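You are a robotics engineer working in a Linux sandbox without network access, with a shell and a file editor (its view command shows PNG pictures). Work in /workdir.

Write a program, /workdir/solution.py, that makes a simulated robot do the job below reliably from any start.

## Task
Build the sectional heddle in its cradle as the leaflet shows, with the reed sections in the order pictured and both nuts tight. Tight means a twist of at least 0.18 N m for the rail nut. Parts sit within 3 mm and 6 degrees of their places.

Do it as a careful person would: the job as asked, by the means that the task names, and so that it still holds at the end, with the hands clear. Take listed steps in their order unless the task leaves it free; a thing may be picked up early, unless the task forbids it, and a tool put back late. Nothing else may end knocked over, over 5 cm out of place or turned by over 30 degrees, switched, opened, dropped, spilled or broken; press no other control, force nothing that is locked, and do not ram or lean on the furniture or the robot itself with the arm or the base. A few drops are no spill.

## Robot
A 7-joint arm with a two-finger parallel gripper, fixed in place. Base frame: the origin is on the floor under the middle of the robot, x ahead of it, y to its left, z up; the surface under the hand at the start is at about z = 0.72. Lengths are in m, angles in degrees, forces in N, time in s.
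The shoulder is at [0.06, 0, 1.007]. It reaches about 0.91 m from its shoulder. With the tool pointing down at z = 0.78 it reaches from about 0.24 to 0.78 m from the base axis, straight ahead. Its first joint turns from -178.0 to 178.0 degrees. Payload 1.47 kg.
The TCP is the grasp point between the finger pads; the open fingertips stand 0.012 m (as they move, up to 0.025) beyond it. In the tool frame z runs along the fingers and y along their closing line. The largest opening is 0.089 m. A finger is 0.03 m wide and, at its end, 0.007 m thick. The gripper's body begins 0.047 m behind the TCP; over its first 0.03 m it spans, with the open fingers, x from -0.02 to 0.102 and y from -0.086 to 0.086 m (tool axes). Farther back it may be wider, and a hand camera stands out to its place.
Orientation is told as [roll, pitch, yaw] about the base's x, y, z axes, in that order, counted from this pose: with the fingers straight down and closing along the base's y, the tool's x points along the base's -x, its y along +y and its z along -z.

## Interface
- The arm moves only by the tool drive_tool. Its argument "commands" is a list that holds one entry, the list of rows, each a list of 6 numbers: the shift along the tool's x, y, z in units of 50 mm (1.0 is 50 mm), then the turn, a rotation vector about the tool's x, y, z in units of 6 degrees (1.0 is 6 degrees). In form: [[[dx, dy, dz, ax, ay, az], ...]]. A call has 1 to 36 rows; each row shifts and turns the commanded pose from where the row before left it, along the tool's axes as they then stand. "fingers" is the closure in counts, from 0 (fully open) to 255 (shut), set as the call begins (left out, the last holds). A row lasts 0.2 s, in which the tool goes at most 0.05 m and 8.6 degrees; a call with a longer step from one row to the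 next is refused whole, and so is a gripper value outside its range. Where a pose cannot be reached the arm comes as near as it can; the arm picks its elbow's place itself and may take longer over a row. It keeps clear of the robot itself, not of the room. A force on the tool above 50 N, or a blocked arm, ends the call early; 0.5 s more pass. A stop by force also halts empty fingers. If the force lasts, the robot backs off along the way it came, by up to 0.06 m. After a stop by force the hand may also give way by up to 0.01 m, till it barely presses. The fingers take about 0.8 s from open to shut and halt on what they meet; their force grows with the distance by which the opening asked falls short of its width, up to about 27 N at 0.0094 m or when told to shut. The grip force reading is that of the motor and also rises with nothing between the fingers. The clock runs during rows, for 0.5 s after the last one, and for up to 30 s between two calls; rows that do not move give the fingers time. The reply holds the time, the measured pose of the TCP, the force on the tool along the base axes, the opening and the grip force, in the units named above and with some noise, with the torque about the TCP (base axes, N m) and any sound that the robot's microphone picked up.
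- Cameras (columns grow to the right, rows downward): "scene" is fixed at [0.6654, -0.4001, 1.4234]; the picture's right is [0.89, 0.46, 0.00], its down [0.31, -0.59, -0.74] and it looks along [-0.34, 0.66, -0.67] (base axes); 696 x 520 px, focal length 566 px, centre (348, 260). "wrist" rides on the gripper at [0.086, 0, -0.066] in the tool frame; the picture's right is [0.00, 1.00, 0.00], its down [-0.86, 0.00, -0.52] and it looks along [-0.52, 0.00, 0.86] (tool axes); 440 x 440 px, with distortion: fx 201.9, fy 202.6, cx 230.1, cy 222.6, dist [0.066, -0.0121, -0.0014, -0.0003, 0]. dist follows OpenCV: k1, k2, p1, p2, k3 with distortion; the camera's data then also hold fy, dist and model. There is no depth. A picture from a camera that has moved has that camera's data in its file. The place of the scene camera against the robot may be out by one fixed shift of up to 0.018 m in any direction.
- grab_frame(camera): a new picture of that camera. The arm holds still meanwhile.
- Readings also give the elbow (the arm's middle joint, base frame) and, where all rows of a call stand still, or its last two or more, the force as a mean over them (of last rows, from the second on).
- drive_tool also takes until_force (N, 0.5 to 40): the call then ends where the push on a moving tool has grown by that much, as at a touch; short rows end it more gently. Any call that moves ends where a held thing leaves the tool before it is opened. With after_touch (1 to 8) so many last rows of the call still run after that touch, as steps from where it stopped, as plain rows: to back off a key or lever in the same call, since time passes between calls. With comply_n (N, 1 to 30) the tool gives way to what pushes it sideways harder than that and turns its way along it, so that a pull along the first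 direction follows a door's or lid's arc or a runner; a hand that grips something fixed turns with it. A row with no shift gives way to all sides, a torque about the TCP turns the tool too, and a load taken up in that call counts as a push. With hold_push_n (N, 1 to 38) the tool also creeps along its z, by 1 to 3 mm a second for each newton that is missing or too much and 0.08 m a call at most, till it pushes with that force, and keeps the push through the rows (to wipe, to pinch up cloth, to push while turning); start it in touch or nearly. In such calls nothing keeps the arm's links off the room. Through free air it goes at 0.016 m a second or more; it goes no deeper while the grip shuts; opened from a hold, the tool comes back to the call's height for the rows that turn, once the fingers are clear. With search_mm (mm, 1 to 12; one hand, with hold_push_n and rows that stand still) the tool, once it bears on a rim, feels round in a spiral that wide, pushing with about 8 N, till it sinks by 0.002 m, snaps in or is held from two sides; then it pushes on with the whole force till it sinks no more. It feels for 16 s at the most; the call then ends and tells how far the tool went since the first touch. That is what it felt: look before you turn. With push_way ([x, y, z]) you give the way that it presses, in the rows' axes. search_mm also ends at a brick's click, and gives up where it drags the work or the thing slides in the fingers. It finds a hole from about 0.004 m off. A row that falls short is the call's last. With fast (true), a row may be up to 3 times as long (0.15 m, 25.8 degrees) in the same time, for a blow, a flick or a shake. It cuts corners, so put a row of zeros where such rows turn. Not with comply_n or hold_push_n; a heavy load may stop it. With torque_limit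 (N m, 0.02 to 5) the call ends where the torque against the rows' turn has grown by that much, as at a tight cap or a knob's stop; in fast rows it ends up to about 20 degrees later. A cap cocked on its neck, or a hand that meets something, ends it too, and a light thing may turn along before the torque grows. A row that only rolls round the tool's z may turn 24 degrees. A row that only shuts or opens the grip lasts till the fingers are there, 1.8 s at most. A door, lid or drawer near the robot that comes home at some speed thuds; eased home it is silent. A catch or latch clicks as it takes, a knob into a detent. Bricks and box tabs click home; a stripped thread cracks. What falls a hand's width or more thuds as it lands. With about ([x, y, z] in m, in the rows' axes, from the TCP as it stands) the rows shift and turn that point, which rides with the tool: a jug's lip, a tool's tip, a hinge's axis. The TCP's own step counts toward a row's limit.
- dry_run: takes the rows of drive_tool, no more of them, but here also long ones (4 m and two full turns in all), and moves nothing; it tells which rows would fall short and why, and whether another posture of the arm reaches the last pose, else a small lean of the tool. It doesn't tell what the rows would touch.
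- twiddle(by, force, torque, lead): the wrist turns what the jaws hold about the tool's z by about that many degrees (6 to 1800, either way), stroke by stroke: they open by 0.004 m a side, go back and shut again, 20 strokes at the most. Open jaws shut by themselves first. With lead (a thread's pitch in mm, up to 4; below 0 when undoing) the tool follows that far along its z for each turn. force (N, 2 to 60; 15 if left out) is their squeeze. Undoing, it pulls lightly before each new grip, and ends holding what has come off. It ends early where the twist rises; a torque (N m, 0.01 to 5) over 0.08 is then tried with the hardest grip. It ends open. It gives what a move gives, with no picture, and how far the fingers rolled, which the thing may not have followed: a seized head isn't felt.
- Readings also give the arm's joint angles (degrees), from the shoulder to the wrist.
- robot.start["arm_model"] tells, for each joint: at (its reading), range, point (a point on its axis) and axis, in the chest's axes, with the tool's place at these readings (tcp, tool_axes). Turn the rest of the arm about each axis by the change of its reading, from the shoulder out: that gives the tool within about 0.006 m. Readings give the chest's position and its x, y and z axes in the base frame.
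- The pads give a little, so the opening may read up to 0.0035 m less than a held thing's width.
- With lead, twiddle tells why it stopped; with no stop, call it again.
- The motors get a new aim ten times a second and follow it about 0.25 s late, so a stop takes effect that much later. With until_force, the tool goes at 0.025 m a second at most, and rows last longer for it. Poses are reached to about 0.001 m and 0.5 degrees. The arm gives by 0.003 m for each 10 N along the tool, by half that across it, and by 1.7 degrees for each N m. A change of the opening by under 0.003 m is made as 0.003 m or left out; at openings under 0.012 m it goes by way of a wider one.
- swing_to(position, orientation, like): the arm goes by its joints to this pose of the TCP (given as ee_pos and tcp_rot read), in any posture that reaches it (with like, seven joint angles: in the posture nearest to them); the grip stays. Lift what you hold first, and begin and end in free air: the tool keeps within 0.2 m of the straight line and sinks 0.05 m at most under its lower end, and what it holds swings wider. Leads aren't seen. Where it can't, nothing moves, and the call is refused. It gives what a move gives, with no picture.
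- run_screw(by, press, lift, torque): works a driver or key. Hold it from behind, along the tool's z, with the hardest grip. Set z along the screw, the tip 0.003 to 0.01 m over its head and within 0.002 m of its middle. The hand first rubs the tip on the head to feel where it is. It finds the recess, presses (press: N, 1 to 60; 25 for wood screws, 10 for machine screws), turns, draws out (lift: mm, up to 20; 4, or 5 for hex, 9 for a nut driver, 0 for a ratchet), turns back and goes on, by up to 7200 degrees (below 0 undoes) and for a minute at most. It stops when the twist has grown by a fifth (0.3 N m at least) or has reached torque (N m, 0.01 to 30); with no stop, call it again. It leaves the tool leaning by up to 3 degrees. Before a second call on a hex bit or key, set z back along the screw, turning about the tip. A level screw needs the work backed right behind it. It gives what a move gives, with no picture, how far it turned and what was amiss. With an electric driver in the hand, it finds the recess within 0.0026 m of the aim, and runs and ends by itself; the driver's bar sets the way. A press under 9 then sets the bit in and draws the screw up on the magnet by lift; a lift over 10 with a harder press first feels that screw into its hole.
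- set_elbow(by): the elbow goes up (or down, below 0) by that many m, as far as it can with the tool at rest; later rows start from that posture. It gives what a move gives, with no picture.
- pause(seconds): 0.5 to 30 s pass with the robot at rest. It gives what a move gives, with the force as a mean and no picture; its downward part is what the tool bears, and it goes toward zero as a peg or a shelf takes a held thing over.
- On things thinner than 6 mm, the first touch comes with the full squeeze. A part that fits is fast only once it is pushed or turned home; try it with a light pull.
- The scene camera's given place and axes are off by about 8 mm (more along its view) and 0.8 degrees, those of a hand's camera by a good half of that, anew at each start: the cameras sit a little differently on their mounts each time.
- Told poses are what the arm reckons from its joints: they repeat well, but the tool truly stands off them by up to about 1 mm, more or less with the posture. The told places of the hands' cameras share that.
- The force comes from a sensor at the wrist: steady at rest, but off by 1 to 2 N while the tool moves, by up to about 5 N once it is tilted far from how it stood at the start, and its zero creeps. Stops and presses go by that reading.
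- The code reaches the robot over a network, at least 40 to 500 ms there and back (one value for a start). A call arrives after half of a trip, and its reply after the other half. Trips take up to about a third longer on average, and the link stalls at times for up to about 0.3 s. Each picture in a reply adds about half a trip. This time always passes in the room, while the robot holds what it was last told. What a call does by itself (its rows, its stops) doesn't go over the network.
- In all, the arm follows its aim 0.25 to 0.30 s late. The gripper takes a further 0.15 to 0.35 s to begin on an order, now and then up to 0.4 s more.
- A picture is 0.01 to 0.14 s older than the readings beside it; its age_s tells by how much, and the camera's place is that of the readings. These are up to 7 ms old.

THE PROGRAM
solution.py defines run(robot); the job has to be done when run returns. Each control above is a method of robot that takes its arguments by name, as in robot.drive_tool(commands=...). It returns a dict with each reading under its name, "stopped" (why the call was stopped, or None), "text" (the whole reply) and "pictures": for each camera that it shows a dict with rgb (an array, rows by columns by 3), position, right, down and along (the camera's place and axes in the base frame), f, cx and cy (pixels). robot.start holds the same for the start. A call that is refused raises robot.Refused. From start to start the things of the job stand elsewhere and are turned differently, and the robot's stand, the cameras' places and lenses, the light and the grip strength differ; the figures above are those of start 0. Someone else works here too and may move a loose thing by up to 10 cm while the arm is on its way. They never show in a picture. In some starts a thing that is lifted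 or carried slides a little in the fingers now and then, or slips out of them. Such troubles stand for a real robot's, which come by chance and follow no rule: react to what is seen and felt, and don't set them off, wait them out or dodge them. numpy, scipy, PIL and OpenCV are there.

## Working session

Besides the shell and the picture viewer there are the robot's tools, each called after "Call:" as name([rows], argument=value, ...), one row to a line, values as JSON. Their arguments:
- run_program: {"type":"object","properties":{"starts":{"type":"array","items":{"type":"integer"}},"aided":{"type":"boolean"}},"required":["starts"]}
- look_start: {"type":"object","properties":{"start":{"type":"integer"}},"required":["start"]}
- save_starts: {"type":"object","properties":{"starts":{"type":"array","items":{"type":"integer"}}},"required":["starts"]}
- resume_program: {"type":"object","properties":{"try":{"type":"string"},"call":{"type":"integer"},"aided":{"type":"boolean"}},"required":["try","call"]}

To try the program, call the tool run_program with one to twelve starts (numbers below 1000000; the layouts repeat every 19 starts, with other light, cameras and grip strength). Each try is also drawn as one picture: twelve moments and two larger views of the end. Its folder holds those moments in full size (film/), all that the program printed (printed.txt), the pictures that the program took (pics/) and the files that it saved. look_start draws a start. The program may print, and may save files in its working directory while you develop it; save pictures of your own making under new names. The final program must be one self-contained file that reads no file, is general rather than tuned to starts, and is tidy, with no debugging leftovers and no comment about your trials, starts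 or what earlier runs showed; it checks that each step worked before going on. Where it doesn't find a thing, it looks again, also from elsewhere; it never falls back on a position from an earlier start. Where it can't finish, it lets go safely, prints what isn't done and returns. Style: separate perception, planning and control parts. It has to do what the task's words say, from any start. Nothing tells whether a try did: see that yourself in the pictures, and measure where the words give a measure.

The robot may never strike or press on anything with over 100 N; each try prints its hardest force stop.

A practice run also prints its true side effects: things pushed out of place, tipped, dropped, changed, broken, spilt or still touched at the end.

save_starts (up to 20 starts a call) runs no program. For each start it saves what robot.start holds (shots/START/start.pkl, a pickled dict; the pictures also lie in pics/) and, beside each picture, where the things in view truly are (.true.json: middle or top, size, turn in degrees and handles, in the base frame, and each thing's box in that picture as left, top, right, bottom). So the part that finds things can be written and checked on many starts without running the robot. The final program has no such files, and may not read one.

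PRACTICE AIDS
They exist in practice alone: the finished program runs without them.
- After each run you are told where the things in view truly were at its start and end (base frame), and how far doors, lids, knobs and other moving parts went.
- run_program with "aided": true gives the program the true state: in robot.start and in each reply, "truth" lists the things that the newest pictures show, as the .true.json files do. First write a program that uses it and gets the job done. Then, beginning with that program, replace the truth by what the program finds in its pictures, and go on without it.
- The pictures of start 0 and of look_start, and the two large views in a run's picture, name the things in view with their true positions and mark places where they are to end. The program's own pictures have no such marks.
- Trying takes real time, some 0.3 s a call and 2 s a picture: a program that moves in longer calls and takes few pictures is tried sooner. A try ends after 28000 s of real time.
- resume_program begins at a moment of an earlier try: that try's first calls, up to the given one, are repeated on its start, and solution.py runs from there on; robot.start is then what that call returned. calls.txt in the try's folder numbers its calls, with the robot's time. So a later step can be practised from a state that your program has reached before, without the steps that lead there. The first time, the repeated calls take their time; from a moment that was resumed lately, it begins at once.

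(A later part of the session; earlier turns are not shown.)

```bash
cd /workdir && cat src/d_scene.py
```

```text
# ======================================================================================
# Perception: finding and following the things on the table
# ======================================================================================

TABLE_HEIGHT = 0.72
ON_TABLE = spreads(3, 3, 0.7, 0.1, 0.1, 3)
AT_KNOWN_HEIGHT = spreads(3, 3, 0.05, 0.05, 0.05, 3)
NEARLY_KNOWN = spreads(1, 1, 0.02, 0.02, 0.02, 0.4)
IN_FINGERS = spreads(0.3, 1, 0.05, 0.8, 0.15, 0.15)
ON_THREAD = spreads(1, 1, 3, 0.3, 0.3, 0.1)
SEATED = spreads(1, 1, 0.3, 1, 0.5, 0.5)
BORNE_OUT, SURE = 0.42, 0.65
STOCK = {CRADLE: ("cradle", 1), STUDDED_RAIL: ("studded rail", 1), GROOVED_RAIL: ("grooved rail", 1),
         REED: ("reed", 8), RACK: ("rack", 2), POST: ("post", 2), NUT: ("nut", 2)}
LEAFLET_ORDER = ("blue", "white", "yellow", "yellow", "white", "blue")
REED_NAMES = ("blue reed", "white reed", "yellow reed", "red reed")
TINTS = {**dict(zip(REED_NAMES, [(6, -48), (3, 13), (9, 70), (74, 55)])),
         "post": (29, 48), "nut": (14, 70), "studded rail": (14, 43), "grooved rail": (13, 48)}
U = spreads(1, 1, 1, 1, 1, 1)  # DEV


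def colours_at(views, points, parts=(), own=None):
    """The Lab colours of these points (base frame) in all views that show them."""
    colours = [np.zeros((0, 3))]
    for view in views:
        pixels = view.project(points)
        colours.append(sample(view.lab, pixels[None])[0][view.inside(pixels) & ~view.hidden(points, parts, own)])
    return np.vstack(colours)


def tint_of(part, views, parts):
    """None if too little is in sight. Glare washes a reed out, so its most vivid spots count."""
    spots = part.shape.core(80)
    if part.shape is REED:
        xs, ys = np.linspace(-16, 16, 7) * MM, span(REED_THICKNESS / 2)
        spots = (block(xs, ys, np.array([19.5, 90, 95]) * MM) + block(xs, [0], [REED_HEIGHT])
                 + block(span(REED_WIDTH / 2), [0], np.array([89, 92, 95]) * MM))
    found = tints(colours_at(views, moved(part.pose, spots), [part] * (part.shape is REED) + parts, part))
    if len(found) < 6:
        return None
    vividness = norm(found - TINTS["white reed"], axis=1)
    return np.median(found[vividness >= np.quantile(vividness, 0.6 * (part.shape is REED))], axis=0)


def attitudes_of(shape):
    """The ways in which a part may lie, up to a flip. A rail is only ever carried along the cradle."""
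    if shape in (STUDDED_RAIL, GROOVED_RAIL):
        return [frame(axes) for axes in Rotation.from_euler("ZYX", block(
            np.arange(-30, 31, 1.5), np.arange(-7.5, 8, 1.5), np.arange(-105, 106, 7.5)), degrees=True).as_matrix()]
    spins = [turn("y", np.pi / 2) @ turn("z", k * 18 * DEG) for k in range(1 if shape.is_round else 10)]
    return [way @ spin for way in dome(15 * DEG if shape is NUT else 6 * DEG) for spin in spins]


def put_down(shape, pose, table, axis):
    """The nearest pose in which the part rests on the table with this axis of its own plumb."""
    local = inv(table) @ pose
    up = local[:3, axis] * np.sign(local[2, axis])
    righted = twist(np.r_[0, 0, 0, unit(np.cross(up, (0, 0, 1))) * np.arccos(min(up[2], 1))]) @ frame(local[:3, :3])
    across = moved(local, shape.middle) - moved(righted, shape.middle)
    return table @ shift(*across[:2], -moved(righted, shape.cloud)[:, 2].min()) @ righted


def rested(part, table):
    """The pose of a part that was found in free attitude: turned about its own axis, as far as that changes
    nothing, so that it lies on its +x or -y side, and flat on the table where it nearly is."""
    pose, shape = part.pose, part.shape
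    if shape is POST and pose[2, 2] < 0:
        pose = pose @ shape.flip
    if shape.is_round:
        pose = pose @ turn("z", np.arctan2(-pose[2, 1], -pose[2, 0]))
    elif shape is REED and pose[2, 0] > pose[2, 1]:
        pose = pose @ turn("z", np.pi)
    flat = put_down(shape, pose, table, np.abs(pose[2, :3]).argmax())
    if norm(moved(flat, shape.cloud) - moved(pose, shape.cloud), axis=1).max() < 3 * MM:
        return flat
    return shift(z=max(0, -moved(inv(table) @ pose, shape.cloud)[:, 2].min())) @ pose


def looks_like_cradle(pose, views):
    """The cradle is a slate-blue strip with wood on both sides."""
    xs = np.linspace(-0.12, 0.12, 25)
    strips = [colours_at(views, moved(pose, np.c_[xs, y + 0 * xs, 0 * xs]))[:, 2] for y in (0, 0.047, -0.047)]
    if min(map(len, strips)) < 4:
        return False
    middle, left, right = map(np.median, strips)
    return middle < 10 and min(left, right) > middle + 8


def facing_robot(pose):
    """The pose or its half turn, whichever has its y axis away from the robot."""
    return pose if pose[:2, 1] @ pose[:2, 3] > 0 else pose @ turn("z", np.pi)


def spot_cradle(view):
    """The cradle's rough pose, or None."""
    table = TableMap([view], shift(0.2, 0, TABLE_HEIGHT), (0.65, 0.85), cell=3 * MM)
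    for pose in table.search(CRADLE, count=25):
        if looks_like_cradle(pose, [view]):
            return facing_robot(pose)
    return None


def overlaps(part, other):
    if part.shape is other.shape and norm(part.centre - other.centre) < 7 * MM:
        return True
    top = moved(inv(other.pose) @ part.pose, part.shape.points[part.shape.telling])
    return any((solid.clearance(top) < 0.9 * MM).mean() > 0.05 for solid in other.shape.solids)


def pierces(part, other):
    """Whether a part reaches into another by more than errors explain; a reed's tenon may be in a slot."""
    points = part.shape.cloud[part.shape.cloud[:, 2] >= TENON * (part.shape is REED)]
    points = moved(inv(other.pose) @ part.pose, points)
    return (np.min([solid.clearance(points) for solid in other.shape.solids], axis=0) < -2.5 * MM).mean() > 0.06


def seats_in(cradle, rail=None, top_rail=None):
    """The heddle's seats in the leaflet's order. Where a rail is not yet in place, its seat stands in for it."""
    bottom = Seat("studded rail", STUDDED_RAIL, cradle, shift(z=CRADLE_FLOOR), CRADLE_WALL)
    rail, height = rail or bottom, STUDDED_HEIGHT + POST_HEIGHT
    reeds = [Seat(f"{colour} reed", REED, rail, shift(x, 0, STUDDED_HEIGHT - TENON), TENON)
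             for colour, x in zip(LEAFLET_ORDER, POCKET_XS)]
    posts = [Seat("post", POST, rail, shift(x, 0, STUDDED_HEIGHT), STUD_TOP - STUDDED_HEIGHT) for x in span(STUD_X)]
    top = Seat("grooved rail", GROOVED_RAIL, rail, shift(z=height), STUD_TOP - height)
    nuts = [Seat("nut", NUT, top_rail or top, shift(x, 0, GROOVED_HEIGHT), top.guided - GROOVED_HEIGHT)
            for x in span(STUD_X)]
    return [bottom, *reeds[::-1], *posts, top, *nuts]


class Bench:
    """What is known of the things on the table."""

    def __init__(self, origin):
        self.origin, self.parts = origin, []

    def shaped(self, shape):
        return [part for part in self.parts if part.shape is shape]

    def others(self, part):
        return [other for other in self.parts if other is not part]

    def occupant(self, seat):
        return next((part for part in self.parts if seat.takes(part)), None)

    def seats(self):
        bases = self.shaped(CRADLE)
        for shape in STUDDED_RAIL, GROOVED_RAIL:
            if bases:
                rail = self.occupant(next(seat for seat in seats_in(*bases) if seat.shape is shape))
                if rail and rail.pose[:3, 0] @ self.origin[:3, 0] < 0:
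                    rail.pose = rail.pose @ turn("z", np.pi)
                bases.append(rail)
        return seats_in(*bases) if bases else []

    def loose(self, name=None):
        """The things, or those of this name, that are not part of the heddle yet."""
        fitted = [self.occupant(seat) for seat in self.seats()]
        return [part for part in self.parts if part not in fitted and part.shape in STOCK and name in (None, part.name)]

    def missing(self):
        """The names of the things that the job needs and that were not found."""
        needed = ["cradle", "leaflet", "rack", "rack"] + [seat.name for seat in seats_in(None)]
        return list((collections.Counter(needed) - collections.Counter(part.name for part in self.parts)).elements())

    def slots(self):
        return [Seat("reed", REED, rack, shift(0, y, SLOT_FLOOR), TENON) for rack in self.shaped(RACK) for y in SLOT_YS]

    def tint_for(self, name):
        """The tint that such a part has in this light, judged by the rails, posts and nuts found so far."""
        casts = [part.tint - TINTS[part.name] for part in self.parts if part.name in TINTS and part.shape is not REED]
        return TINTS[name] + np.median(casts or [np.zeros(2)], axis=0)

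    def admit(self, trials, views, least=BORNE_OUT):
        """Adds those of the trial parts that the views truly show, the surest first."""
        for share, part in sorted(((support(part, views, self.parts), part) for part in trials), key=lambda x: -x[0]):
            if share < least or not self.lacks(part.shape):
                break
            part.tint = tint_of(part, views, self.parts)
            if part.tint is None or any(overlaps(part, other) for other in self.parts):
                continue
            doubtful = share < SURE and part.name in (*REED_NAMES, "post", "nut")
            if not doubtful or likeness(part.tint, self.tint_for(part.name)) > 0.1:
                part.share = share  # DEV
                self.parts.append(part)
        self.name_reeds()

    def possible(self, trials):
        return [part for part in trials if not any(pierces(part, other) for other in self.parts)]

    def upright_trials(self, shape, poses, views):
        """Parts fitted to the views from the proposed poses; a nut may also be upside down."""
        trials = [Part(STOCK[shape][0], shape, pose) for pose in poses]
        trials += [Part("nut", NUT, pose @ NUT.flip) for pose in poses if shape is NUT]
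        trials = [part for part in trials if not any(overlaps(part, other) for other in self.parts)]
        for part in trials:
            fit({part: ON_TABLE}, views, self.parts, reaches=(2.5, 1.5, 1))
        return trials

    def name_reeds(self):
        """The kit has two reeds of each colour, which settles the doubtful ones."""
        reeds, names = self.shaped(REED), 2 * REED_NAMES
        misfits = [norm(reed.tint - TINTS[name]) ** 2 for reed in reeds for name in names]
        for i, k in zip(*linear_sum_assignment(np.reshape(misfits, (len(reeds), len(names))))):
            reeds[i].name = names[k]

    def lacks(self, shape):
        return len(self.shaped(shape)) < STOCK[shape][1]

    def search(self, shapes, views):
        """Looks all over the table for upright parts of these shapes. Small ones must show clearly."""
        table = TableMap(views, self.origin, (0.58, 0.32))
        for shape in filter(self.lacks, shapes):
            poses = table.search(shape, SLOT_FLOOR * (shape is REED), 4 + 2 * STOCK[shape][1] + 8 * shape.is_round)
            least = SURE if shape in (REED, POST, NUT) else BORNE_OUT
            self.admit(self.possible(self.upright_trials(shape, poses, views)), views, least)
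        self.refine(views)

    def search_fallen(self, views):
        """Looks for the parts that are still lacking, in any attitude."""
        shapes = {seat.name: seat.shape for seat in seats_in(None) if seat.name in self.missing()}
        space = shapes and SpaceMap(views, self.origin, self.parts)
        for name, shape in shapes.items():
            poses = space.search(shape, self.tint_for(name), attitudes_of(shape))
            trials = [Part(name, shape, pose) for pose in poses]
            trials += [Part(name, shape, pose @ shape.flip) for pose in poses if shape in (REED, NUT, GROOVED_RAIL)]
            for part in trials:
                shake(part, views, self.parts)
                part.pose = rested(part, self.origin)
            self.admit(self.possible(trials), views)

    def take_stock(self, views):
        """Drops the things that are no longer where they were, and finds those that are lacking."""
        matches = match_features(views)
        if not self.parts:
            calibrate(views[0].camera, matches)
        gone = [part for part in self.loose() if not self.confirm(part, views, ON_TABLE)]
        self.parts = [part for part in self.parts if part not in gone]
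        self.search([CRADLE], views)
        for cradle in self.shaped(CRADLE):
            self.origin = cradle.pose = facing_robot(cradle.pose)
        for seat in self.seats():
            if self.lacks(seat.shape) and not self.occupant(seat) and seat.base in self.parts:
                heights = np.arange(0, seat.guided, 2 * MM) if seat.shape is NUT else [0.0]
                self.admit(self.upright_trials(seat.shape, [seat.pose @ shift(z=z) for z in heights], views), views)
        self.search([STUDDED_RAIL, GROOVED_RAIL], views)
        if not self.shaped(LEAFLET):
            self.place_leaflet(triangulate(matches))
        self.search([REED, RACK, POST, NUT], views)
        self.admit(self.upright_trials(REED, [slot.pose for slot in self.slots()], views), views)
        if self.shaped(CRADLE):
            self.search_fallen(views)

    def refine(self, views):
        leeway = {part: ON_TABLE for part in self.loose()}
        fit({**leeway, views[0].camera: CAMERA_LEEWAY / 3}, views, self.parts)

    def place_leaflet(self, points):
        """The leaflet leans behind the cradle; its print tells how far behind."""
        for part in self.parts:
            local = moved(inv(part.pose), points)
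            points = points[np.min([solid.clearance(local) for solid in part.shape.solids], axis=0) > 10 * MM]
        x, y, z = moved(inv(self.origin), points).T
        feet = (y - z * np.tan(LEAFLET_LEAN))[(np.abs(x) < 0.3) & (z > 15 * MM)]
        feet = feet[(feet > 0.06) & (feet < 0.3)]
        if len(feet) > 4:
            foot = feet[(np.abs(feet[:, None] - feet) < 4 * MM).sum(1).argmax()]
            foot = np.median(feet[np.abs(feet - foot) < 5 * MM])
            print("leaflet", foot, (np.abs(feet - foot) < 5 * MM).sum(), len(feet))  # DEV
            self.parts.append(Part("leaflet", LEAFLET, self.origin @ shift(y=foot)))

    def shows(self, part, views):
        """Tells whether the part is about where it is thought to be."""
        trial, others = Part(part.name, part.shape, part.pose), self.others(part)
        fit({trial: SEATED}, views, others)
        print("   shows", part.name, round(support(trial, views, others), 2), untwist(inv(part.pose) @ trial.pose) / U)  # DEV
        return support(trial, views, others) >= BORNE_OUT

    def confirm(self, part, views, leeway):
        """Tells whether the part is about where it is thought to be, and if so updates its pose."""
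        trial, others = Part(part.name, part.shape, part.pose), self.others(part)
        fit({trial: leeway}, views, others)
        share = support(trial, views, others)
        print("   confirm", part.name, round(share, 2), untwist(inv(part.pose) @ trial.pose) / U)  # DEV
        if share >= BORNE_OUT:
            part.pose = trial.pose
        return share >= BORNE_OUT


class Hold:
    """Follows a held part, which can slide and swivel between the pads.

    A grid of slides (swivel times lever, tool x, tool z) is scored in each picture. Near the last
    slide the scores add up over the pictures, so that edges of the background lose out; a slide elsewhere
    is believed only if it fits much better."""

    STEP = 0.75 * MM

    def __init__(self, part, grip, tool):
        offset = untwist(inv(tool) @ part.pose @ grip.tool) * (1, 0, 1, 0, 1, 0)
        self.part, self.grip, self.gripped = part, grip, twist(offset) @ inv(grip.tool)
        part.pose, part.held = self.gripped, True
        self.lever = np.clip(norm(moved(self.gripped, part.shape.points) - grip.pads, axis=1).max(), 30 * MM, 100 * MM)
        self.slides = np.moveaxis(np.mgrid[-20:21, -14:15, -4:25], 0, -1) * self.STEP
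        self.belief, self.evidence, self.counted = self.around(np.zeros(3)), 1.0, np.eye(4)

    def around(self, slide):
        doubt = (((self.slides - slide) / (1 * MM, 1 * MM, 0.1 * MM)) ** 2).sum(-1)
        return np.where(doubt < 7, -0.015 * doubt, -np.inf)

    def best(self, scores):
        return self.slides[np.unravel_index(scores.argmax(), scores.shape)]

    def pose_after(self, swivel, x, z):
        pads = shift(*self.grip.pads)
        return shift(x, 0, z) @ pads @ turn("y", swivel / self.lever) @ inv(pads) @ self.gripped

    def scores(self, view, parts):
        """How well each slide of the grid puts the part's outline on the picture's edges."""
        outline = Outline(self.part, view, parts)
        if len(outline.points) < 4:
            return np.zeros(self.belief.shape)
        in_plane = outline.slopes()[0][:, :3] @ self.part.pose[[0, 2], :3].T
        weights = outline.weights * np.minimum(norm(in_plane, axis=1) * MM, 1) ** 2
        chosen = draw_by(weights, 100)
        normals, to_camera = outline.drawn()[1][chosen], inv(view.pose) @ view.tool
        shifts = self.slides[0, ..., 1:].reshape(-1, 1, 2) @ to_camera[:3, [0, 2]].T
        scores = []
        for swivel in self.slides[:, 0, 0, 0]:
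            points = moved(to_camera @ self.pose_after(swivel, 0, 0), outline.points[chosen])
            scores.append(view.edge_match(view.pixels((points + shifts).astype(np.float32)), normals).mean(1))
        self.evidence = max(self.evidence, weights.sum())
        return np.reshape(scores, self.belief.shape) * weights.sum() / self.evidence

    def update(self, view, parts):
        scores = self.scores(view, parts)
        ways = (self.slides - self.best(self.belief)) / MM
        rivals = scores - 0.07 - norm(ways * (0.012, 0.02, 0.004), axis=-1)
        gain = rivals.max() - scores[np.isfinite(self.belief)].max()  # DEV
        if rivals.max() > scores[np.isfinite(self.belief)].max():
            self.belief = self.around(self.best(rivals)) + scores
        elif distance(view.tool, self.counted) > 10 * MM:
            self.belief, self.counted = self.belief + scores, view.tool
        self.part.pose = self.pose_after(*self.best(self.belief))
        fit({self.part: IN_FINGERS}, [view], parts, reaches=(3, 1.5, 1, 0.8))
        print("   hold", self.best(self.belief) / MM, "SLID" if gain > 0 else "", np.round([gain, scores.ravel()[self.belief.argmax()], support(self.part, [view], parts)], 2), untwist(inv(self.pose_after(*self.best(self.belief))) @ self.part.pose) / U)  # DEV
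```

```bash
cd /workdir && cat src/e_plan.py
```

```text
# ======================================================================================
# Planning
# ======================================================================================

CRUISE_HEIGHT = 1.08


class Kinematics:
    """The arm's joints, for telling which poses it reaches with its elbow up."""

    def __init__(self, start):
        model = start["arm_model"]
        chest = frame(np.array(start["chest axes"]).T, start["chest position"])
        self.zero, self.limits = np.array(model["at"]) * DEG, np.array(model["range"]) * DEG
        self.points = moved(chest, model["point"])
        self.axes = unit(np.array(model["axis"]) @ chest[:3, :3].T)
        self.tool = chest @ frame(Rotation.from_matrix(np.array(model["tool_axes"]).T).as_matrix(), model["tcp"])
        self.shoulder = self.points[0]

    def forward(self, joints):
        pose, axes, points = np.eye(4), [], []
        for axis, point, angle in zip(self.axes, self.points, joints - self.zero):
            axes.append(pose[:3, :3] @ axis)
            points.append(moved(pose, point))
            spin = cv2.Rodrigues(axis * angle)[0]
            pose = pose @ frame(spin, point - spin @ point)
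        pose = pose @ self.tool
        return pose, np.c_[np.cross(axes, pose[:3, 3] - np.array(points)), axes].T

    def solve(self, pose):
        """Joint angles for the pose, or None if it is out of reach."""
        out = pose[:2, 3] - self.shoulder[:2]
        bearing = np.arctan2(out[1], out[0])
        joints = np.array([bearing, 20 * DEG, 0, 100 * DEG, 0, 60 * DEG, wrap(bearing - heading(pose))])
        used = [0, 1, 3, 4, 5, 6]
        for _ in range(30):
            now, jacobian = self.forward(joints)
            miss = np.r_[pose[:3, 3] - now[:3, 3], cv2.Rodrigues(pose[:3, :3] @ now[:3, :3].T)[0].ravel()]
            if norm(miss) < 5e-4:
                return wrap(joints)
            jacobian = jacobian[:, used]
            step = np.linalg.solve(jacobian.T @ jacobian + 1e-4 * np.eye(6), jacobian.T @ miss)
            joints[used] += step / max(1, np.abs(step).max() / 0.4)
        return None

    def reaches(self, pose, least_bend=40 * DEG):
        joints = self.solve(pose)
        return (joints is not None and joints[3] > least_bend
                and (np.minimum(joints - self.limits[:, 0], self.limits[:, 1] - joints) > 15 * DEG).all())

    def drawn_in(self, pose):
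        """The pose, shifted toward the robot as far as is needed to reach it."""
        inward = unit(self.shoulder[:2] - pose[:2, 3])
        for step in np.arange(0, 0.25, 0.01):
            nearer = shift(*(inward * step)) @ pose
            joints = self.solve(nearer)
            if joints is not None and joints[3] > 38 * DEG:
                return nearer
        return pose


def hand_pose(place, yaw=0.0, tilt=0.0):
    """The tool pointing down at a place. At yaw 0 its camera is on the place's -x side; a tilt raises the camera."""
    return place @ turn("z", yaw) @ TOOL_DOWN @ turn("y", tilt)


def lookout_poses():
    """High views all round the front of the robot."""
    return [hand_pose(turn("z", bearing * DEG) @ shift(0.4, 0, CRUISE_HEIGHT), -90 * DEG) for bearing in (-50, 0, 50, 100, -100)]


def survey_poses(cradle, variant):
    """Views along the table from both ends, varied enough to calibrate the hand's camera."""
    cradle = cradle @ shift(0.025 * np.sin(2.4 * variant), 0.02 * (np.cos(2.4 * variant) - 1))
    stations = [(-0.31, -0.04, 0.20, 0, 15), (-0.17, 0.02, 0.18, 0, -18), (-0.06, 0.06, 0.23, 0, 22),
                (0.06, 0.06, 0.23, 0, 22), (0.05, -0.09, 0.18, 0, 15), (0.22, 0.0, 0.19, 0, 0),
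                (0.26, -0.04, 0.21, -90, 0), (0.31, -0.04, 0.20, 180, 15), (0.17, 0.02, 0.18, 180, -18),
                (-0.02, -0.08, 0.18, 180, 20), (-0.22, 0.0, 0.19, 180, 0), (-0.22, -0.04, 0.21, -90, 0)]
    return [hand_pose(cradle @ shift(x, y, z), yaw * DEG, tilt * DEG) for x, y, z, yaw, tilt in stations]


def inspection_poses(cradle):
    """Slanting views of the heddle's front."""
    return [hand_pose(cradle @ shift(-side * 0.08, -0.09, 0.18), (90 - side * 55) * DEG, -10 * DEG) for side in (-1, 1)]


def poses_along(start, end, spin, shares):
    """Poses at these shares of the straight way; spin is the turn about the vertical."""
    rest = untwist(inv(turn("z", spin) @ start) @ end)[3:]
    return [frame((turn("z", share * spin) @ start @ twist(np.r_[0, 0, 0, share * rest]))[:3, :3],
                  start[:3, 3] + share * (end[:3, 3] - start[:3, 3])) for share in shares]


def row_shares(start, end, spin, step):
    """The share of the way that is done after each row, eased at both ends."""
    rest = untwist(inv(turn("z", spin) @ start) @ end)[3:]
    length = max(distance(start, end) / step, (abs(spin) + norm(rest)) / (8 * DEG))
    speeds = np.r_[0.25, 0.6, np.ones(int(np.ceil(length)) - 1), 0.6, 0.25] if length > 0.5 else np.ones(1)
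    return np.cumsum(speeds) / speeds.sum()


def line(start, end, step, spin=0.0):
    return poses_along(start, end, spin, row_shares(start, end, spin, step))


class Terrain:
    """How high the things stand over each spot of the table, in the table's own axes."""

    CELL, HALF = 1.5 * MM, np.array([0.7, 0.45])

    def __init__(self, origin, parts):
        self.to_table, self.grown = inv(origin), {}
        self.heights = np.full((2 * self.HALF[::-1] / self.CELL).astype(int), -1, np.float32)
        for part in parts:
            for solid in part.shape.solids:
                self._add(self.to_table @ part.pose, solid)

    def _add(self, pose, solid):
        corners, planes = moved(pose, solid.corners), solid.planes @ inv(pose)
        cells = self.cells(corners)
        mask = np.zeros(np.ptp(cells, axis=0)[::-1] + 1, np.uint8)
        cells = np.argwhere(cv2.fillConvexPoly(mask, cv2.convexHull(cells - cells.min(0)), 1))[:, ::-1] + cells.min(0)
        roofs = planes[planes[:, 2] > 0.15]
        tops = (-((cells * self.CELL - self.HALF) @ roofs[:, :2].T + roofs[:, 3]) / roofs[:, 2]).min(1)
        np.maximum.at(self.heights, (cells[:, 1], cells[:, 0]), np.minimum(tops, corners[:, 2].max()))

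    def cells(self, points):
        cells = ((points[:, :2] + self.HALF) / self.CELL).round()
        return np.clip(cells, 0, np.array(self.heights.shape[::-1]) - 1).astype(np.int32)

    def height(self, points):
        """How far the lowest of the points is above the table."""
        return moved(self.to_table, points)[:, 2].min()

    def overlap(self, points, margin):
        """How far the points have to rise to keep the margin from all things."""
        if margin not in self.grown:
            size = 2 * round(margin / self.CELL) + 1
            self.grown[margin] = cv2.dilate(self.heights, cv2.getStructuringElement(cv2.MORPH_ELLIPSE, (size, size)))
        points = moved(self.to_table, points)
        columns, rows = self.cells(points).T
        return (self.grown[margin][rows, columns] + margin - points[:, 2]).max()

    def room(self, points):
        """The margin that the points keep to the sides, in coarse steps; half of it will do from above."""
        for margin in np.array([14, 8, 4, 2]) * MM * (self.height(points) > 0.3 * MM):
            if margin and self.overlap(points, margin) < margin / 2 + 0.5 * MM:
                return margin
        return 0.0

    def route(self, start, end, spin, cloud, step):
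        """Rows that rise from the start, cross over all things and finish at or above the end."""
        shares = np.r_[0, row_shares(start, end, spin, step)]
        fine = np.interp(np.arange(3 * len(shares) - 2) / 3, np.arange(len(shares)), shares)
        needs = []
        for pose in poses_along(start, end, spin, fine):
            points = moved(pose, cloud)
            needs.append(pose[2, 3] + max(0, self.overlap(points, 14 * MM), 20 * MM - self.height(points)))
        rows = np.arange(len(shares))
        needs = (np.array(needs) - np.maximum(np.abs(rows[:, None] - np.arange(len(fine)) / 3) - 0.7, 0) * step).max(1)
        heights = np.minimum(np.maximum.accumulate(needs), np.maximum.accumulate(needs[::-1])[::-1])
        poses = [shift(z=z - pose[2, 3]) @ pose for z, pose in zip(heights, poses_along(start, end, spin, shares))]
        return line(start, poses[0], step) + poses[1:]


class Grip:
    """A way to hold a part: the tool's pose in the part's frame, and how much the choice is disliked.

    The hand comes down the place's z axis, tilted; the place lies between the pads, this deep from their tips."""

    def __init__(self, place, width, depth, tilt, cost=0.0, aside=0.0, slack=14 * MM):
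        self.pads = np.array([aside, 0, fingertip(width) - depth])
        self.tool = hand_pose(place, 0, tilt) @ shift(*-self.pads)
        self.width, self.opening, self.tilt, self.cost = width, round(min(width + slack, FULL_OPENING), 3), tilt, cost

    def cloud(self):
        return np.vstack([hand_cloud(self.opening), hand_cloud(self.width)])

    def clears(self, shape):
        """Whether only the pads touch the part."""
        points = moved(inv(self.tool), shape.cloud)
        return all(solid.clearance(points).min() > 2 * MM for solid in [*HAND_BODY, HAND_CAMERA, *finger_solids(self.opening)])


def top_grip(x, z, width, depth, yaw, tilt=0.0, cost=0.0):
    return Grip(shift(z=z) @ turn("z", yaw) @ shift(x), width, depth, tilt, cost + abs(tilt) / (5 * DEG) + (tilt < 0))


@functools.lru_cache(maxsize=None)
def grips_for(shape):
    """Grips from the part's top, the cheapest first."""
    ends, around = (0, np.pi), np.arange(24) * 15 * DEG
    tilts = np.array([0, 8, 14, -10, 20, 26, 32, -20]) * DEG
    if shape is REED:
        grips = [top_grip(0, 93 * MM, REED_THICKNESS, 11 * MM, yaw, tilt) for yaw in ends for tilt in tilts]
    elif shape is STUDDED_RAIL:
        grips = [top_grip(x * MM, z * MM, RAIL_WIDTH, depth * MM, yaw, 0, abs(x) / 10 + cost)
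                 for yaw in ends for x in (0, -20, 20, -40, 40, -60, 60) for z, depth, cost in ((16, 10, 0), (20, 6, 8))]
    elif shape is GROOVED_RAIL:
        grips = [top_grip(-x * MM, z * MM, RAIL_WIDTH, depth * MM, yaw, 0, cost + more)
                 for yaw in ends for x, cost in ((62, 0), (80, 2), (30, 4), (0, 4))
                 for z, depth, more in ((12, 8, 0), (17, 5, 8))]
    elif shape is POST:
        grips = [top_grip(0, 64 * MM, 2 * POST_RADIUS, 12 * MM, yaw, tilt) for yaw in around for tilt in tilts]
    else:
        ways = [(0, tilt) for tilt in tilts] + list(itertools.product((-8, 8), tilts[:4]))
        grips = [top_grip(x * MM, 7.5 * MM + FINGER_WIDTH / 2 * np.sin(abs(tilt)), 2 * NUT_RADIUS, 5.5 * MM, yaw, tilt, abs(x) / 3)
                 for yaw in around for x, tilt in ways]
    return sorted(grips, key=lambda grip: grip.cost)


STRAIGHT_NUT_GRIPS = [grip for grip in grips_for(NUT) if not grip.cost]
ON_SIDE = turn("y", -np.pi / 2)
ON_FACE = turn("z", -np.pi / 2) @ ON_SIDE
END_TO_END = ON_SIDE @ turn("z", np.pi / 2)


def low_grips(place, width, reach, cost=0.0):
    """Grips on a lying part, for which the fingertips' lowest corner goes this far under the place."""
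    grips, half = [], FINGER_WIDTH / 2
    for yaw, tilt, slack in block((0, np.pi), np.array([-32, -20, -10, 0, 12, 24, 36, 45, 52, 58]) * DEG, (14 * MM, 6 * MM)):
        aside = reach * np.sin(tilt) - half * np.clip(tilt / (35 * DEG), -1, 1)
        depth = (reach - half * abs(np.sin(tilt)) - aside * np.sin(tilt)) / np.cos(tilt)
        grips.append(Grip(place @ turn("z", yaw), width, depth, tilt, cost + 2 * (slack < 10 * MM), aside, slack))
    return grips


@functools.lru_cache(maxsize=None)
def fallen_grips_for(shape):
    """Grips on a part that has fallen over, the cheapest first. The table's columns: where along the part,
    how it lies, the width, the reach (all in millimetres) and the cost."""
    rolls = [(turn("z", angle * DEG) @ ON_SIDE, abs(angle) / 8) for angle in (0, -16, 16, -32, 32)]
    table = {REED: [(93, ON_FACE, 44, 2.5, 0), (54, ON_FACE, 42, 2.5, 2), (19, ON_FACE, 44, 2.5, 3),
                    (93, ON_SIDE, 8, 0, 0), (54, ON_SIDE, 4, 0, 2), (15, ON_SIDE, 8, 0, 3)],
             POST: [(z, lying, 18, 7 - cost, cost + (z == 39)) for z in (14, 39, 64) for lying, cost in rolls]
             + [(39, END_TO_END, 78, 7, 3)],
             NUT: [(7.5, ON_SIDE, 26, 9, 2), (6, END_TO_END, 12, 6, 3)]
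             + [(7.5, turn("z", k * 30 * DEG) @ turn("x", np.pi), 26, 3, 0) for k in range(6)]}
    grips = [grip for z, lying, width, reach, cost in table.get(shape, [])
             for grip in low_grips(shift(z=z * MM) @ lying, width * MM, reach * MM, cost)]
    if shape is NUT:
        grips += [Grip(shift(z=7.5 * MM) @ ON_SIDE @ turn("z", yaw), 2 * NUT_RADIUS, depth * MM, tilt * DEG, aside=aside * MM)
                  for yaw in (0, np.pi) for tilt, depth, aside in ((-32, 4.5, 0), (36, 3.5, 0), (45, 3, -1.5), (54, 3, -3))]
    return sorted((grip for grip in grips if grip.clears(shape)), key=lambda grip: grip.cost)


PRESSES = sorted((Grip(turn("z", k * np.pi / 4), 0, 0, tilt * DEG, abs(tilt) / 10, -np.sign(tilt) * FINGER_WIDTH / 2, 0)
                  for k in range(8) for tilt in (0, 15, -15, 30, 45)), key=lambda press: press.cost)


def way_in(tool):
    """The direction from which open fingers come: from as nearly above as their pads allow."""
    return unit(np.eye(3)[2] - tool[2, 1] * tool[:3, 1])


class Plan:
    """How a part gets to its seat: the grip, its turn on the seat and the side from which it comes down."""

    def __init__(self, part, grip, seat, turned, aside):
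        self.part, self.grip, self.seat, self.turned, self.aside = part, grip, seat, turned, aside

    def tool_at(self, offset=np.eye(4)):
        """The tool's pose that puts the held part at this offset from its seat."""
        return self.seat.pose @ offset @ self.turned @ inv(self.part.pose)

    def offset_at(self, tool):
        return inv(self.seat.pose) @ tool @ self.part.pose @ inv(self.turned)


class Drag:
    """How shut fingertips that press on a part take it along: their pose on the part, and their way."""

    def __init__(self, part, tool, way):
        self.part, self.tool, self.way, self.opening = part, tool, way, 0.0


def alike(a, b):
    difference = untwist(inv(a) @ b)
    return norm(difference[:3]) < 6 * MM and norm(difference[3:]) < 18 * DEG


def on_table(points):
    """Whether points in the cradle's frame lie over the stretch of the table that may be used."""
    return np.abs(points[:, 0]).max() < 0.44 and points[:, 1].min() > -0.16


def gap_between(a, b):
    return cKDTree(moved(a.pose, a.shape.cloud[::5])).query(moved(b.pose, b.shape.cloud[::5]))[0].min()


def summit(shape, pose):
    """The spot on top of a lying part, over its middle."""
    points = moved(pose, shape.cloud)
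    over = points[norm((points - moved(pose, shape.middle))[:, :2], axis=1) < 5 * MM]
    return shift(*moved(pose, shape.middle)[:2], over[:, 2].max())


class Planner:
    """Chooses grips that are clear of all things and within reach, both where a part is and where it goes."""

    def __init__(self, kinematics, bench):
        self.kinematics, self.bench, self.failed_poses = kinematics, bench, []

    def terrain(self, without=None):
        return Terrain(self.bench.origin, [part for part in self.bench.others(without) if not part.held])

    def final_terrain(self, without):
        """The table as it will be when only the nuts are left to fit."""
        seats = [seat for seat in self.bench.seats() if seat.shape is not NUT]
        staying = [part for part in self.bench.others(without) if part.name not in {seat.name for seat in seats}]
        return Terrain(self.bench.origin, staying + seats)

    def strain(self, tool, grip, terrain, rise):
        """How awkward it is to bring the hand to this pose from a little higher; infinite if it cannot be done."""
        slant, roll = np.arccos(np.clip(-tool[2, 2], -1, 1)), np.arcsin(abs(tool[2, 1]))
        if slant > 62 * DEG or roll > 36 * DEG or abs(moved(terrain.to_table @ tool, [0, 0, -0.3])[0]) > 0.56:
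            return np.inf
        points = moved(tool, grip.cloud)
        room = terrain.room(points)
        if room and roll > 3 * DEG:
            room = min(room, *[terrain.room(points + way_in(tool) * back) for back in (10 * MM, 35 * MM)])
        if not (room and self.kinematics.reaches(tool) and self.kinematics.reaches(shift(z=rise) @ tool, 30 * DEG)):
            return np.inf
        return 12 * MM / room + (slant / (30 * DEG)) ** 2

    def usable(self, grips, pose, terrain):
        """Those of the grips that can be taken on a part at this pose, with their costs."""
        for grip in grips:
            strain = self.strain(pose @ grip.tool, grip, terrain, 45 * MM)
            if strain < np.inf and not any(alike(pose @ grip.tool, failed) for failed in self.failed_poses):
                yield grip, grip.cost + strain

    def aside(self, seat):
        """A reed comes down a little away from its neighbour, and the grooved rail where it hides nothing."""
        if seat.shape is REED:
            xs = [moved(inv(seat.pose), reed.pose[:3, 3]) for reed in self.bench.shaped(REED) if not reed.held]
            return shift(x=-4 * MM * sum(np.sign(x[0]) for x in xs if 30 * MM < norm(x) < 60 * MM))
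        return shift(y=-50 * MM * (seat.shape is GROOVED_RAIL))

    def turns(self, seat, grip):
        """The part's possible turns on the seat, with their costs. The camera should look along the heddle."""
        if seat.shape.is_round:
            x, y = grip.tool[:2, 1].round(6) + 0.0
            flips = [np.eye(4)] + [POST.flip] * (seat.shape is POST and grip not in grips_for(POST))
            return [(flip @ turn("z", k * np.pi / 4 + np.arctan2(x, y)), 2 * (k % 4 > 0)) for k in range(8) for flip in flips]
        return [(turned, 3 * (seat.shape is REED and (turned @ grip.tool)[0, 0] > 0))
                for turned in (np.eye(4), turn("z", np.pi))]

    def choose(self, part, grips, seats, hand):
        """The best plan for bringing the part to one of the seats, or None."""
        terrain, best, least = self.terrain(part), None, np.inf
        for grip, cost in self.usable(grips, part.pose, terrain):
            if grip.cost + 2 > least:
                break
            tool = part.pose @ grip.tool
            for seat in seats:
                for turned, dislike in self.turns(seat, grip):
                    there = seat.reached @ turned @ grip.tool
                    total = cost + dislike + np.abs(wrap(np.diff([heading(x) for x in (hand, tool, there)]))).sum() / np.pi
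                    total += distance(tool, there) / 0.2 * (len(seats) > 1)
                    if total + 0.8 < least and abs(there[2, 1]) < 0.05:
                        total += self.strain(there, grip, terrain, seat.guided + 20 * MM)
                        if total < least:
                            best, least = Plan(part, grip, seat, turned, self.aside(seat)), total
        return best

    def fitting(self, part, seat, hand):
        """A plan that brings the part to its place in the heddle, or None."""
        grips = grips_for(part.shape)
        if part.shape is NUT:
            grips = STRAIGHT_NUT_GRIPS if part.standing else grips + fallen_grips_for(NUT)
        return self.choose(part, sorted(grips, key=lambda grip: grip.cost), [seat], hand)

    def awkward(self, nut):
        """Whether a standing nut could not be gripped straight when its turn comes."""
        return nut.standing and not any(self.usable(STRAIGHT_NUT_GRIPS, nut.pose, self.final_terrain(nut)))

    def clearings(self, part, rests, margin, drop=0.0):
        """Seats on free spots of the table for a part that rests in one of these ways, the nearest first."""
        cradle, terrain, seats = self.bench.shaped(CRADLE)[0], self.terrain(part), []
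        for rest in rests:
            points = moved(rest, part.shape.cloud)
            rest = shift(*-moved(rest, part.shape.middle)[:2], drop - points[:, 2].min()) @ rest
            points = moved(rest, part.shape.cloud)
            for x, y in itertools.product(np.arange(-0.39, 0.4, 0.03), np.arange(-0.145, 0.11, 0.015)):
                if on_table(points + (x, y, 0)) and terrain.overlap(moved(cradle.pose, points + (x, y, 0)), margin) < 0:
                    seats.append(Seat(part.name, part.shape, cradle, shift(x, y) @ rest))
        return sorted(seats, key=lambda seat: distance(seat.pose, part.pose))

    def free_slots(self, part):
        terrain = self.terrain(part)
        return [slot for slot in self.bench.slots() if terrain.overlap(moved(slot.pose, [[0, 0, 20 * MM]]), 4 * MM) < 0]

    def stands(self, part):
        """Free spots of the table where the part can stand till it is gripped from its top."""
        rests = [turn("z", k * np.pi / 4) for k in range(4 if part.shape is REED else 1)]
        terrain = self.final_terrain(part) if part.shape in (NUT, GROOVED_RAIL) else self.terrain(part)
        grips = [grip for grip in grips_for(part.shape) if not grip.cost]
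        seats = self.clearings(part, rests, 24 * MM)
        return [seat for seat in seats[::1 + len(seats) // 50]
                if any(self.usable(grips[::1 + len(grips) // 9], seat.pose, terrain))]

    def relocation(self, part, hand, clear_of=None):
        """A plan that brings a standing part to a better spot, well away from another if that is given; or None."""
        seats = [seat for seat in self.stands(part) if not clear_of or gap_between(seat, clear_of) > gap_between(part, clear_of) + 30 * MM]
        return self.choose(part, grips_for(part.shape), seats, hand)

    def laying(self, part, usable, holders, hand):
        """A plan that lays a part down so that it can be brought to one of the holders next, or None."""
        terrain = self.terrain(part)
        good = [grip for grip in fallen_grips_for(part.shape) if grip.cost < 2 and any(
            self.strain(seat.reached @ turned @ grip.tool, grip, terrain, seat.guided + 20 * MM) < 8
            for seat in holders for turned, _ in self.turns(seat, grip) if abs((turned @ grip.tool)[2, 1]) < 0.05)]
        rests = [turn("z", k * np.pi / 4) @ inv(ON_FACE if part.shape is REED else ON_SIDE) for k in range(8)]
        drop = 8 * MM * (part.shape is NUT and part.pose[2, 2] < -0.7)
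        for seat in self.clearings(part, rests, 16 * MM, drop) if good else []:
            if any(cost < 8 for _, cost in self.usable(good, shift(z=-drop) @ seat.pose, terrain)):
                plan = self.choose(part, usable, [seat], hand)
                if plan:
                    return plan
        return None

    def righting(self, part, seat, hand):
        """A plan that stands a fallen part up, or else lays it down where that can be done next; or None."""
        usable = [grip for grip, _ in self.usable(fallen_grips_for(part.shape), part.pose, self.terrain(part))]
        if not usable:
            return None
        if part.shape is NUT:
            return self.laying(part, usable, [seat], hand)
        for holders in [self.free_slots] * (part.shape is REED) + [self.stands]:
            seats = holders(part)
            plan = self.choose(part, usable, seats, hand) or self.laying(part, usable, seats[:12], hand)
            if plan:
                return plan
        return None

    def slides(self, part, flat, terrain):
        """The shifts over the table that take a part, without climbing anything, to where it lies flat."""
        propped, landed = moved(part.pose, part.shape.cloud), moved(flat, part.shape.cloud)
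        limit = max(terrain.overlap(propped, 0), 0) + 1.5 * MM
        for angle in np.arange(16) * np.pi / 8:
            for length in np.arange(1, 25) * 5 * MM:
                way = self.bench.origin[:3, :2] @ (length * np.cos(angle), length * np.sin(angle))
                if not on_table(moved(terrain.to_table, landed + way)):
                    break
                if terrain.overlap(landed + way, 0) < 0:
                    yield way
                elif terrain.overlap(propped + way, 0) > limit:
                    break

    def dragging(self, part):
        """A drag that takes a hemmed-in part to where the fingers have room, or None."""
        shape, terrain = part.shape, self.terrain(part)
        flat = put_down(shape, part.pose, self.bench.origin, np.abs(part.pose[2, :2 if shape in (REED, POST) else 3]).argmax())
        grips = [grip for grip in grips_for(shape) + fallen_grips_for(shape)
                 if grip.cost <= 2 and (flat @ grip.tool)[2, 2] < -0.95 and not grip.tilt]
        rooms = [(max([terrain.room(moved(shift(*way) @ flat @ grip.tool, grip.cloud)) for grip in grips[:12]], default=0), way)
                 for way in self.slides(part, flat, terrain)]
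        for _, way in sorted((x for x in rooms if x[0] > 3 * MM), key=lambda x: 12 * MM / x[0] + norm(x[1]) / (25 * MM)):
            start, end = summit(shape, part.pose), shift(*way) @ summit(shape, flat)
            for press in PRESSES:
                tools = [spot @ frame(self.bench.origin[:3, :3]) @ press.tool for spot in poses_along(start, end, 0, (0, 0.5, 1))]
                if all(self.strain(tool, press, terrain, 45 * MM) < np.inf for tool in tools):
                    return Drag(part, inv(part.pose) @ tools[0], way)
        return None

    def making_room(self, part, hand):
        """A plan that takes a loose neighbour away from the part, or None."""
        movable = [other for other in self.bench.loose() if other is not part and other.standing and other.shape in (NUT, GROOVED_RAIL)]
        for other in sorted(movable, key=lambda other: gap_between(part, other)):
            plan = gap_between(part, other) < 50 * MM and self.relocation(other, hand, part)
            if plan:
                return plan
        return None

    def next_step(self, part, seat, hand):
        """What to do next to get the part to its seat: a plan, a drag, or None."""
        plan = self.fitting(part, seat, hand) or (not part.standing and self.righting(part, seat, hand))
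        if plan:
            return plan
        grips = grips_for(part.shape) + fallen_grips_for(part.shape)
        hemmed_in = not any(self.usable(grips, part.pose, self.terrain(part)))
        tall = part.standing and part.shape in (REED, POST)
        return (hemmed_in and not tall and self.dragging(part)) or self.making_room(part, hand)
```

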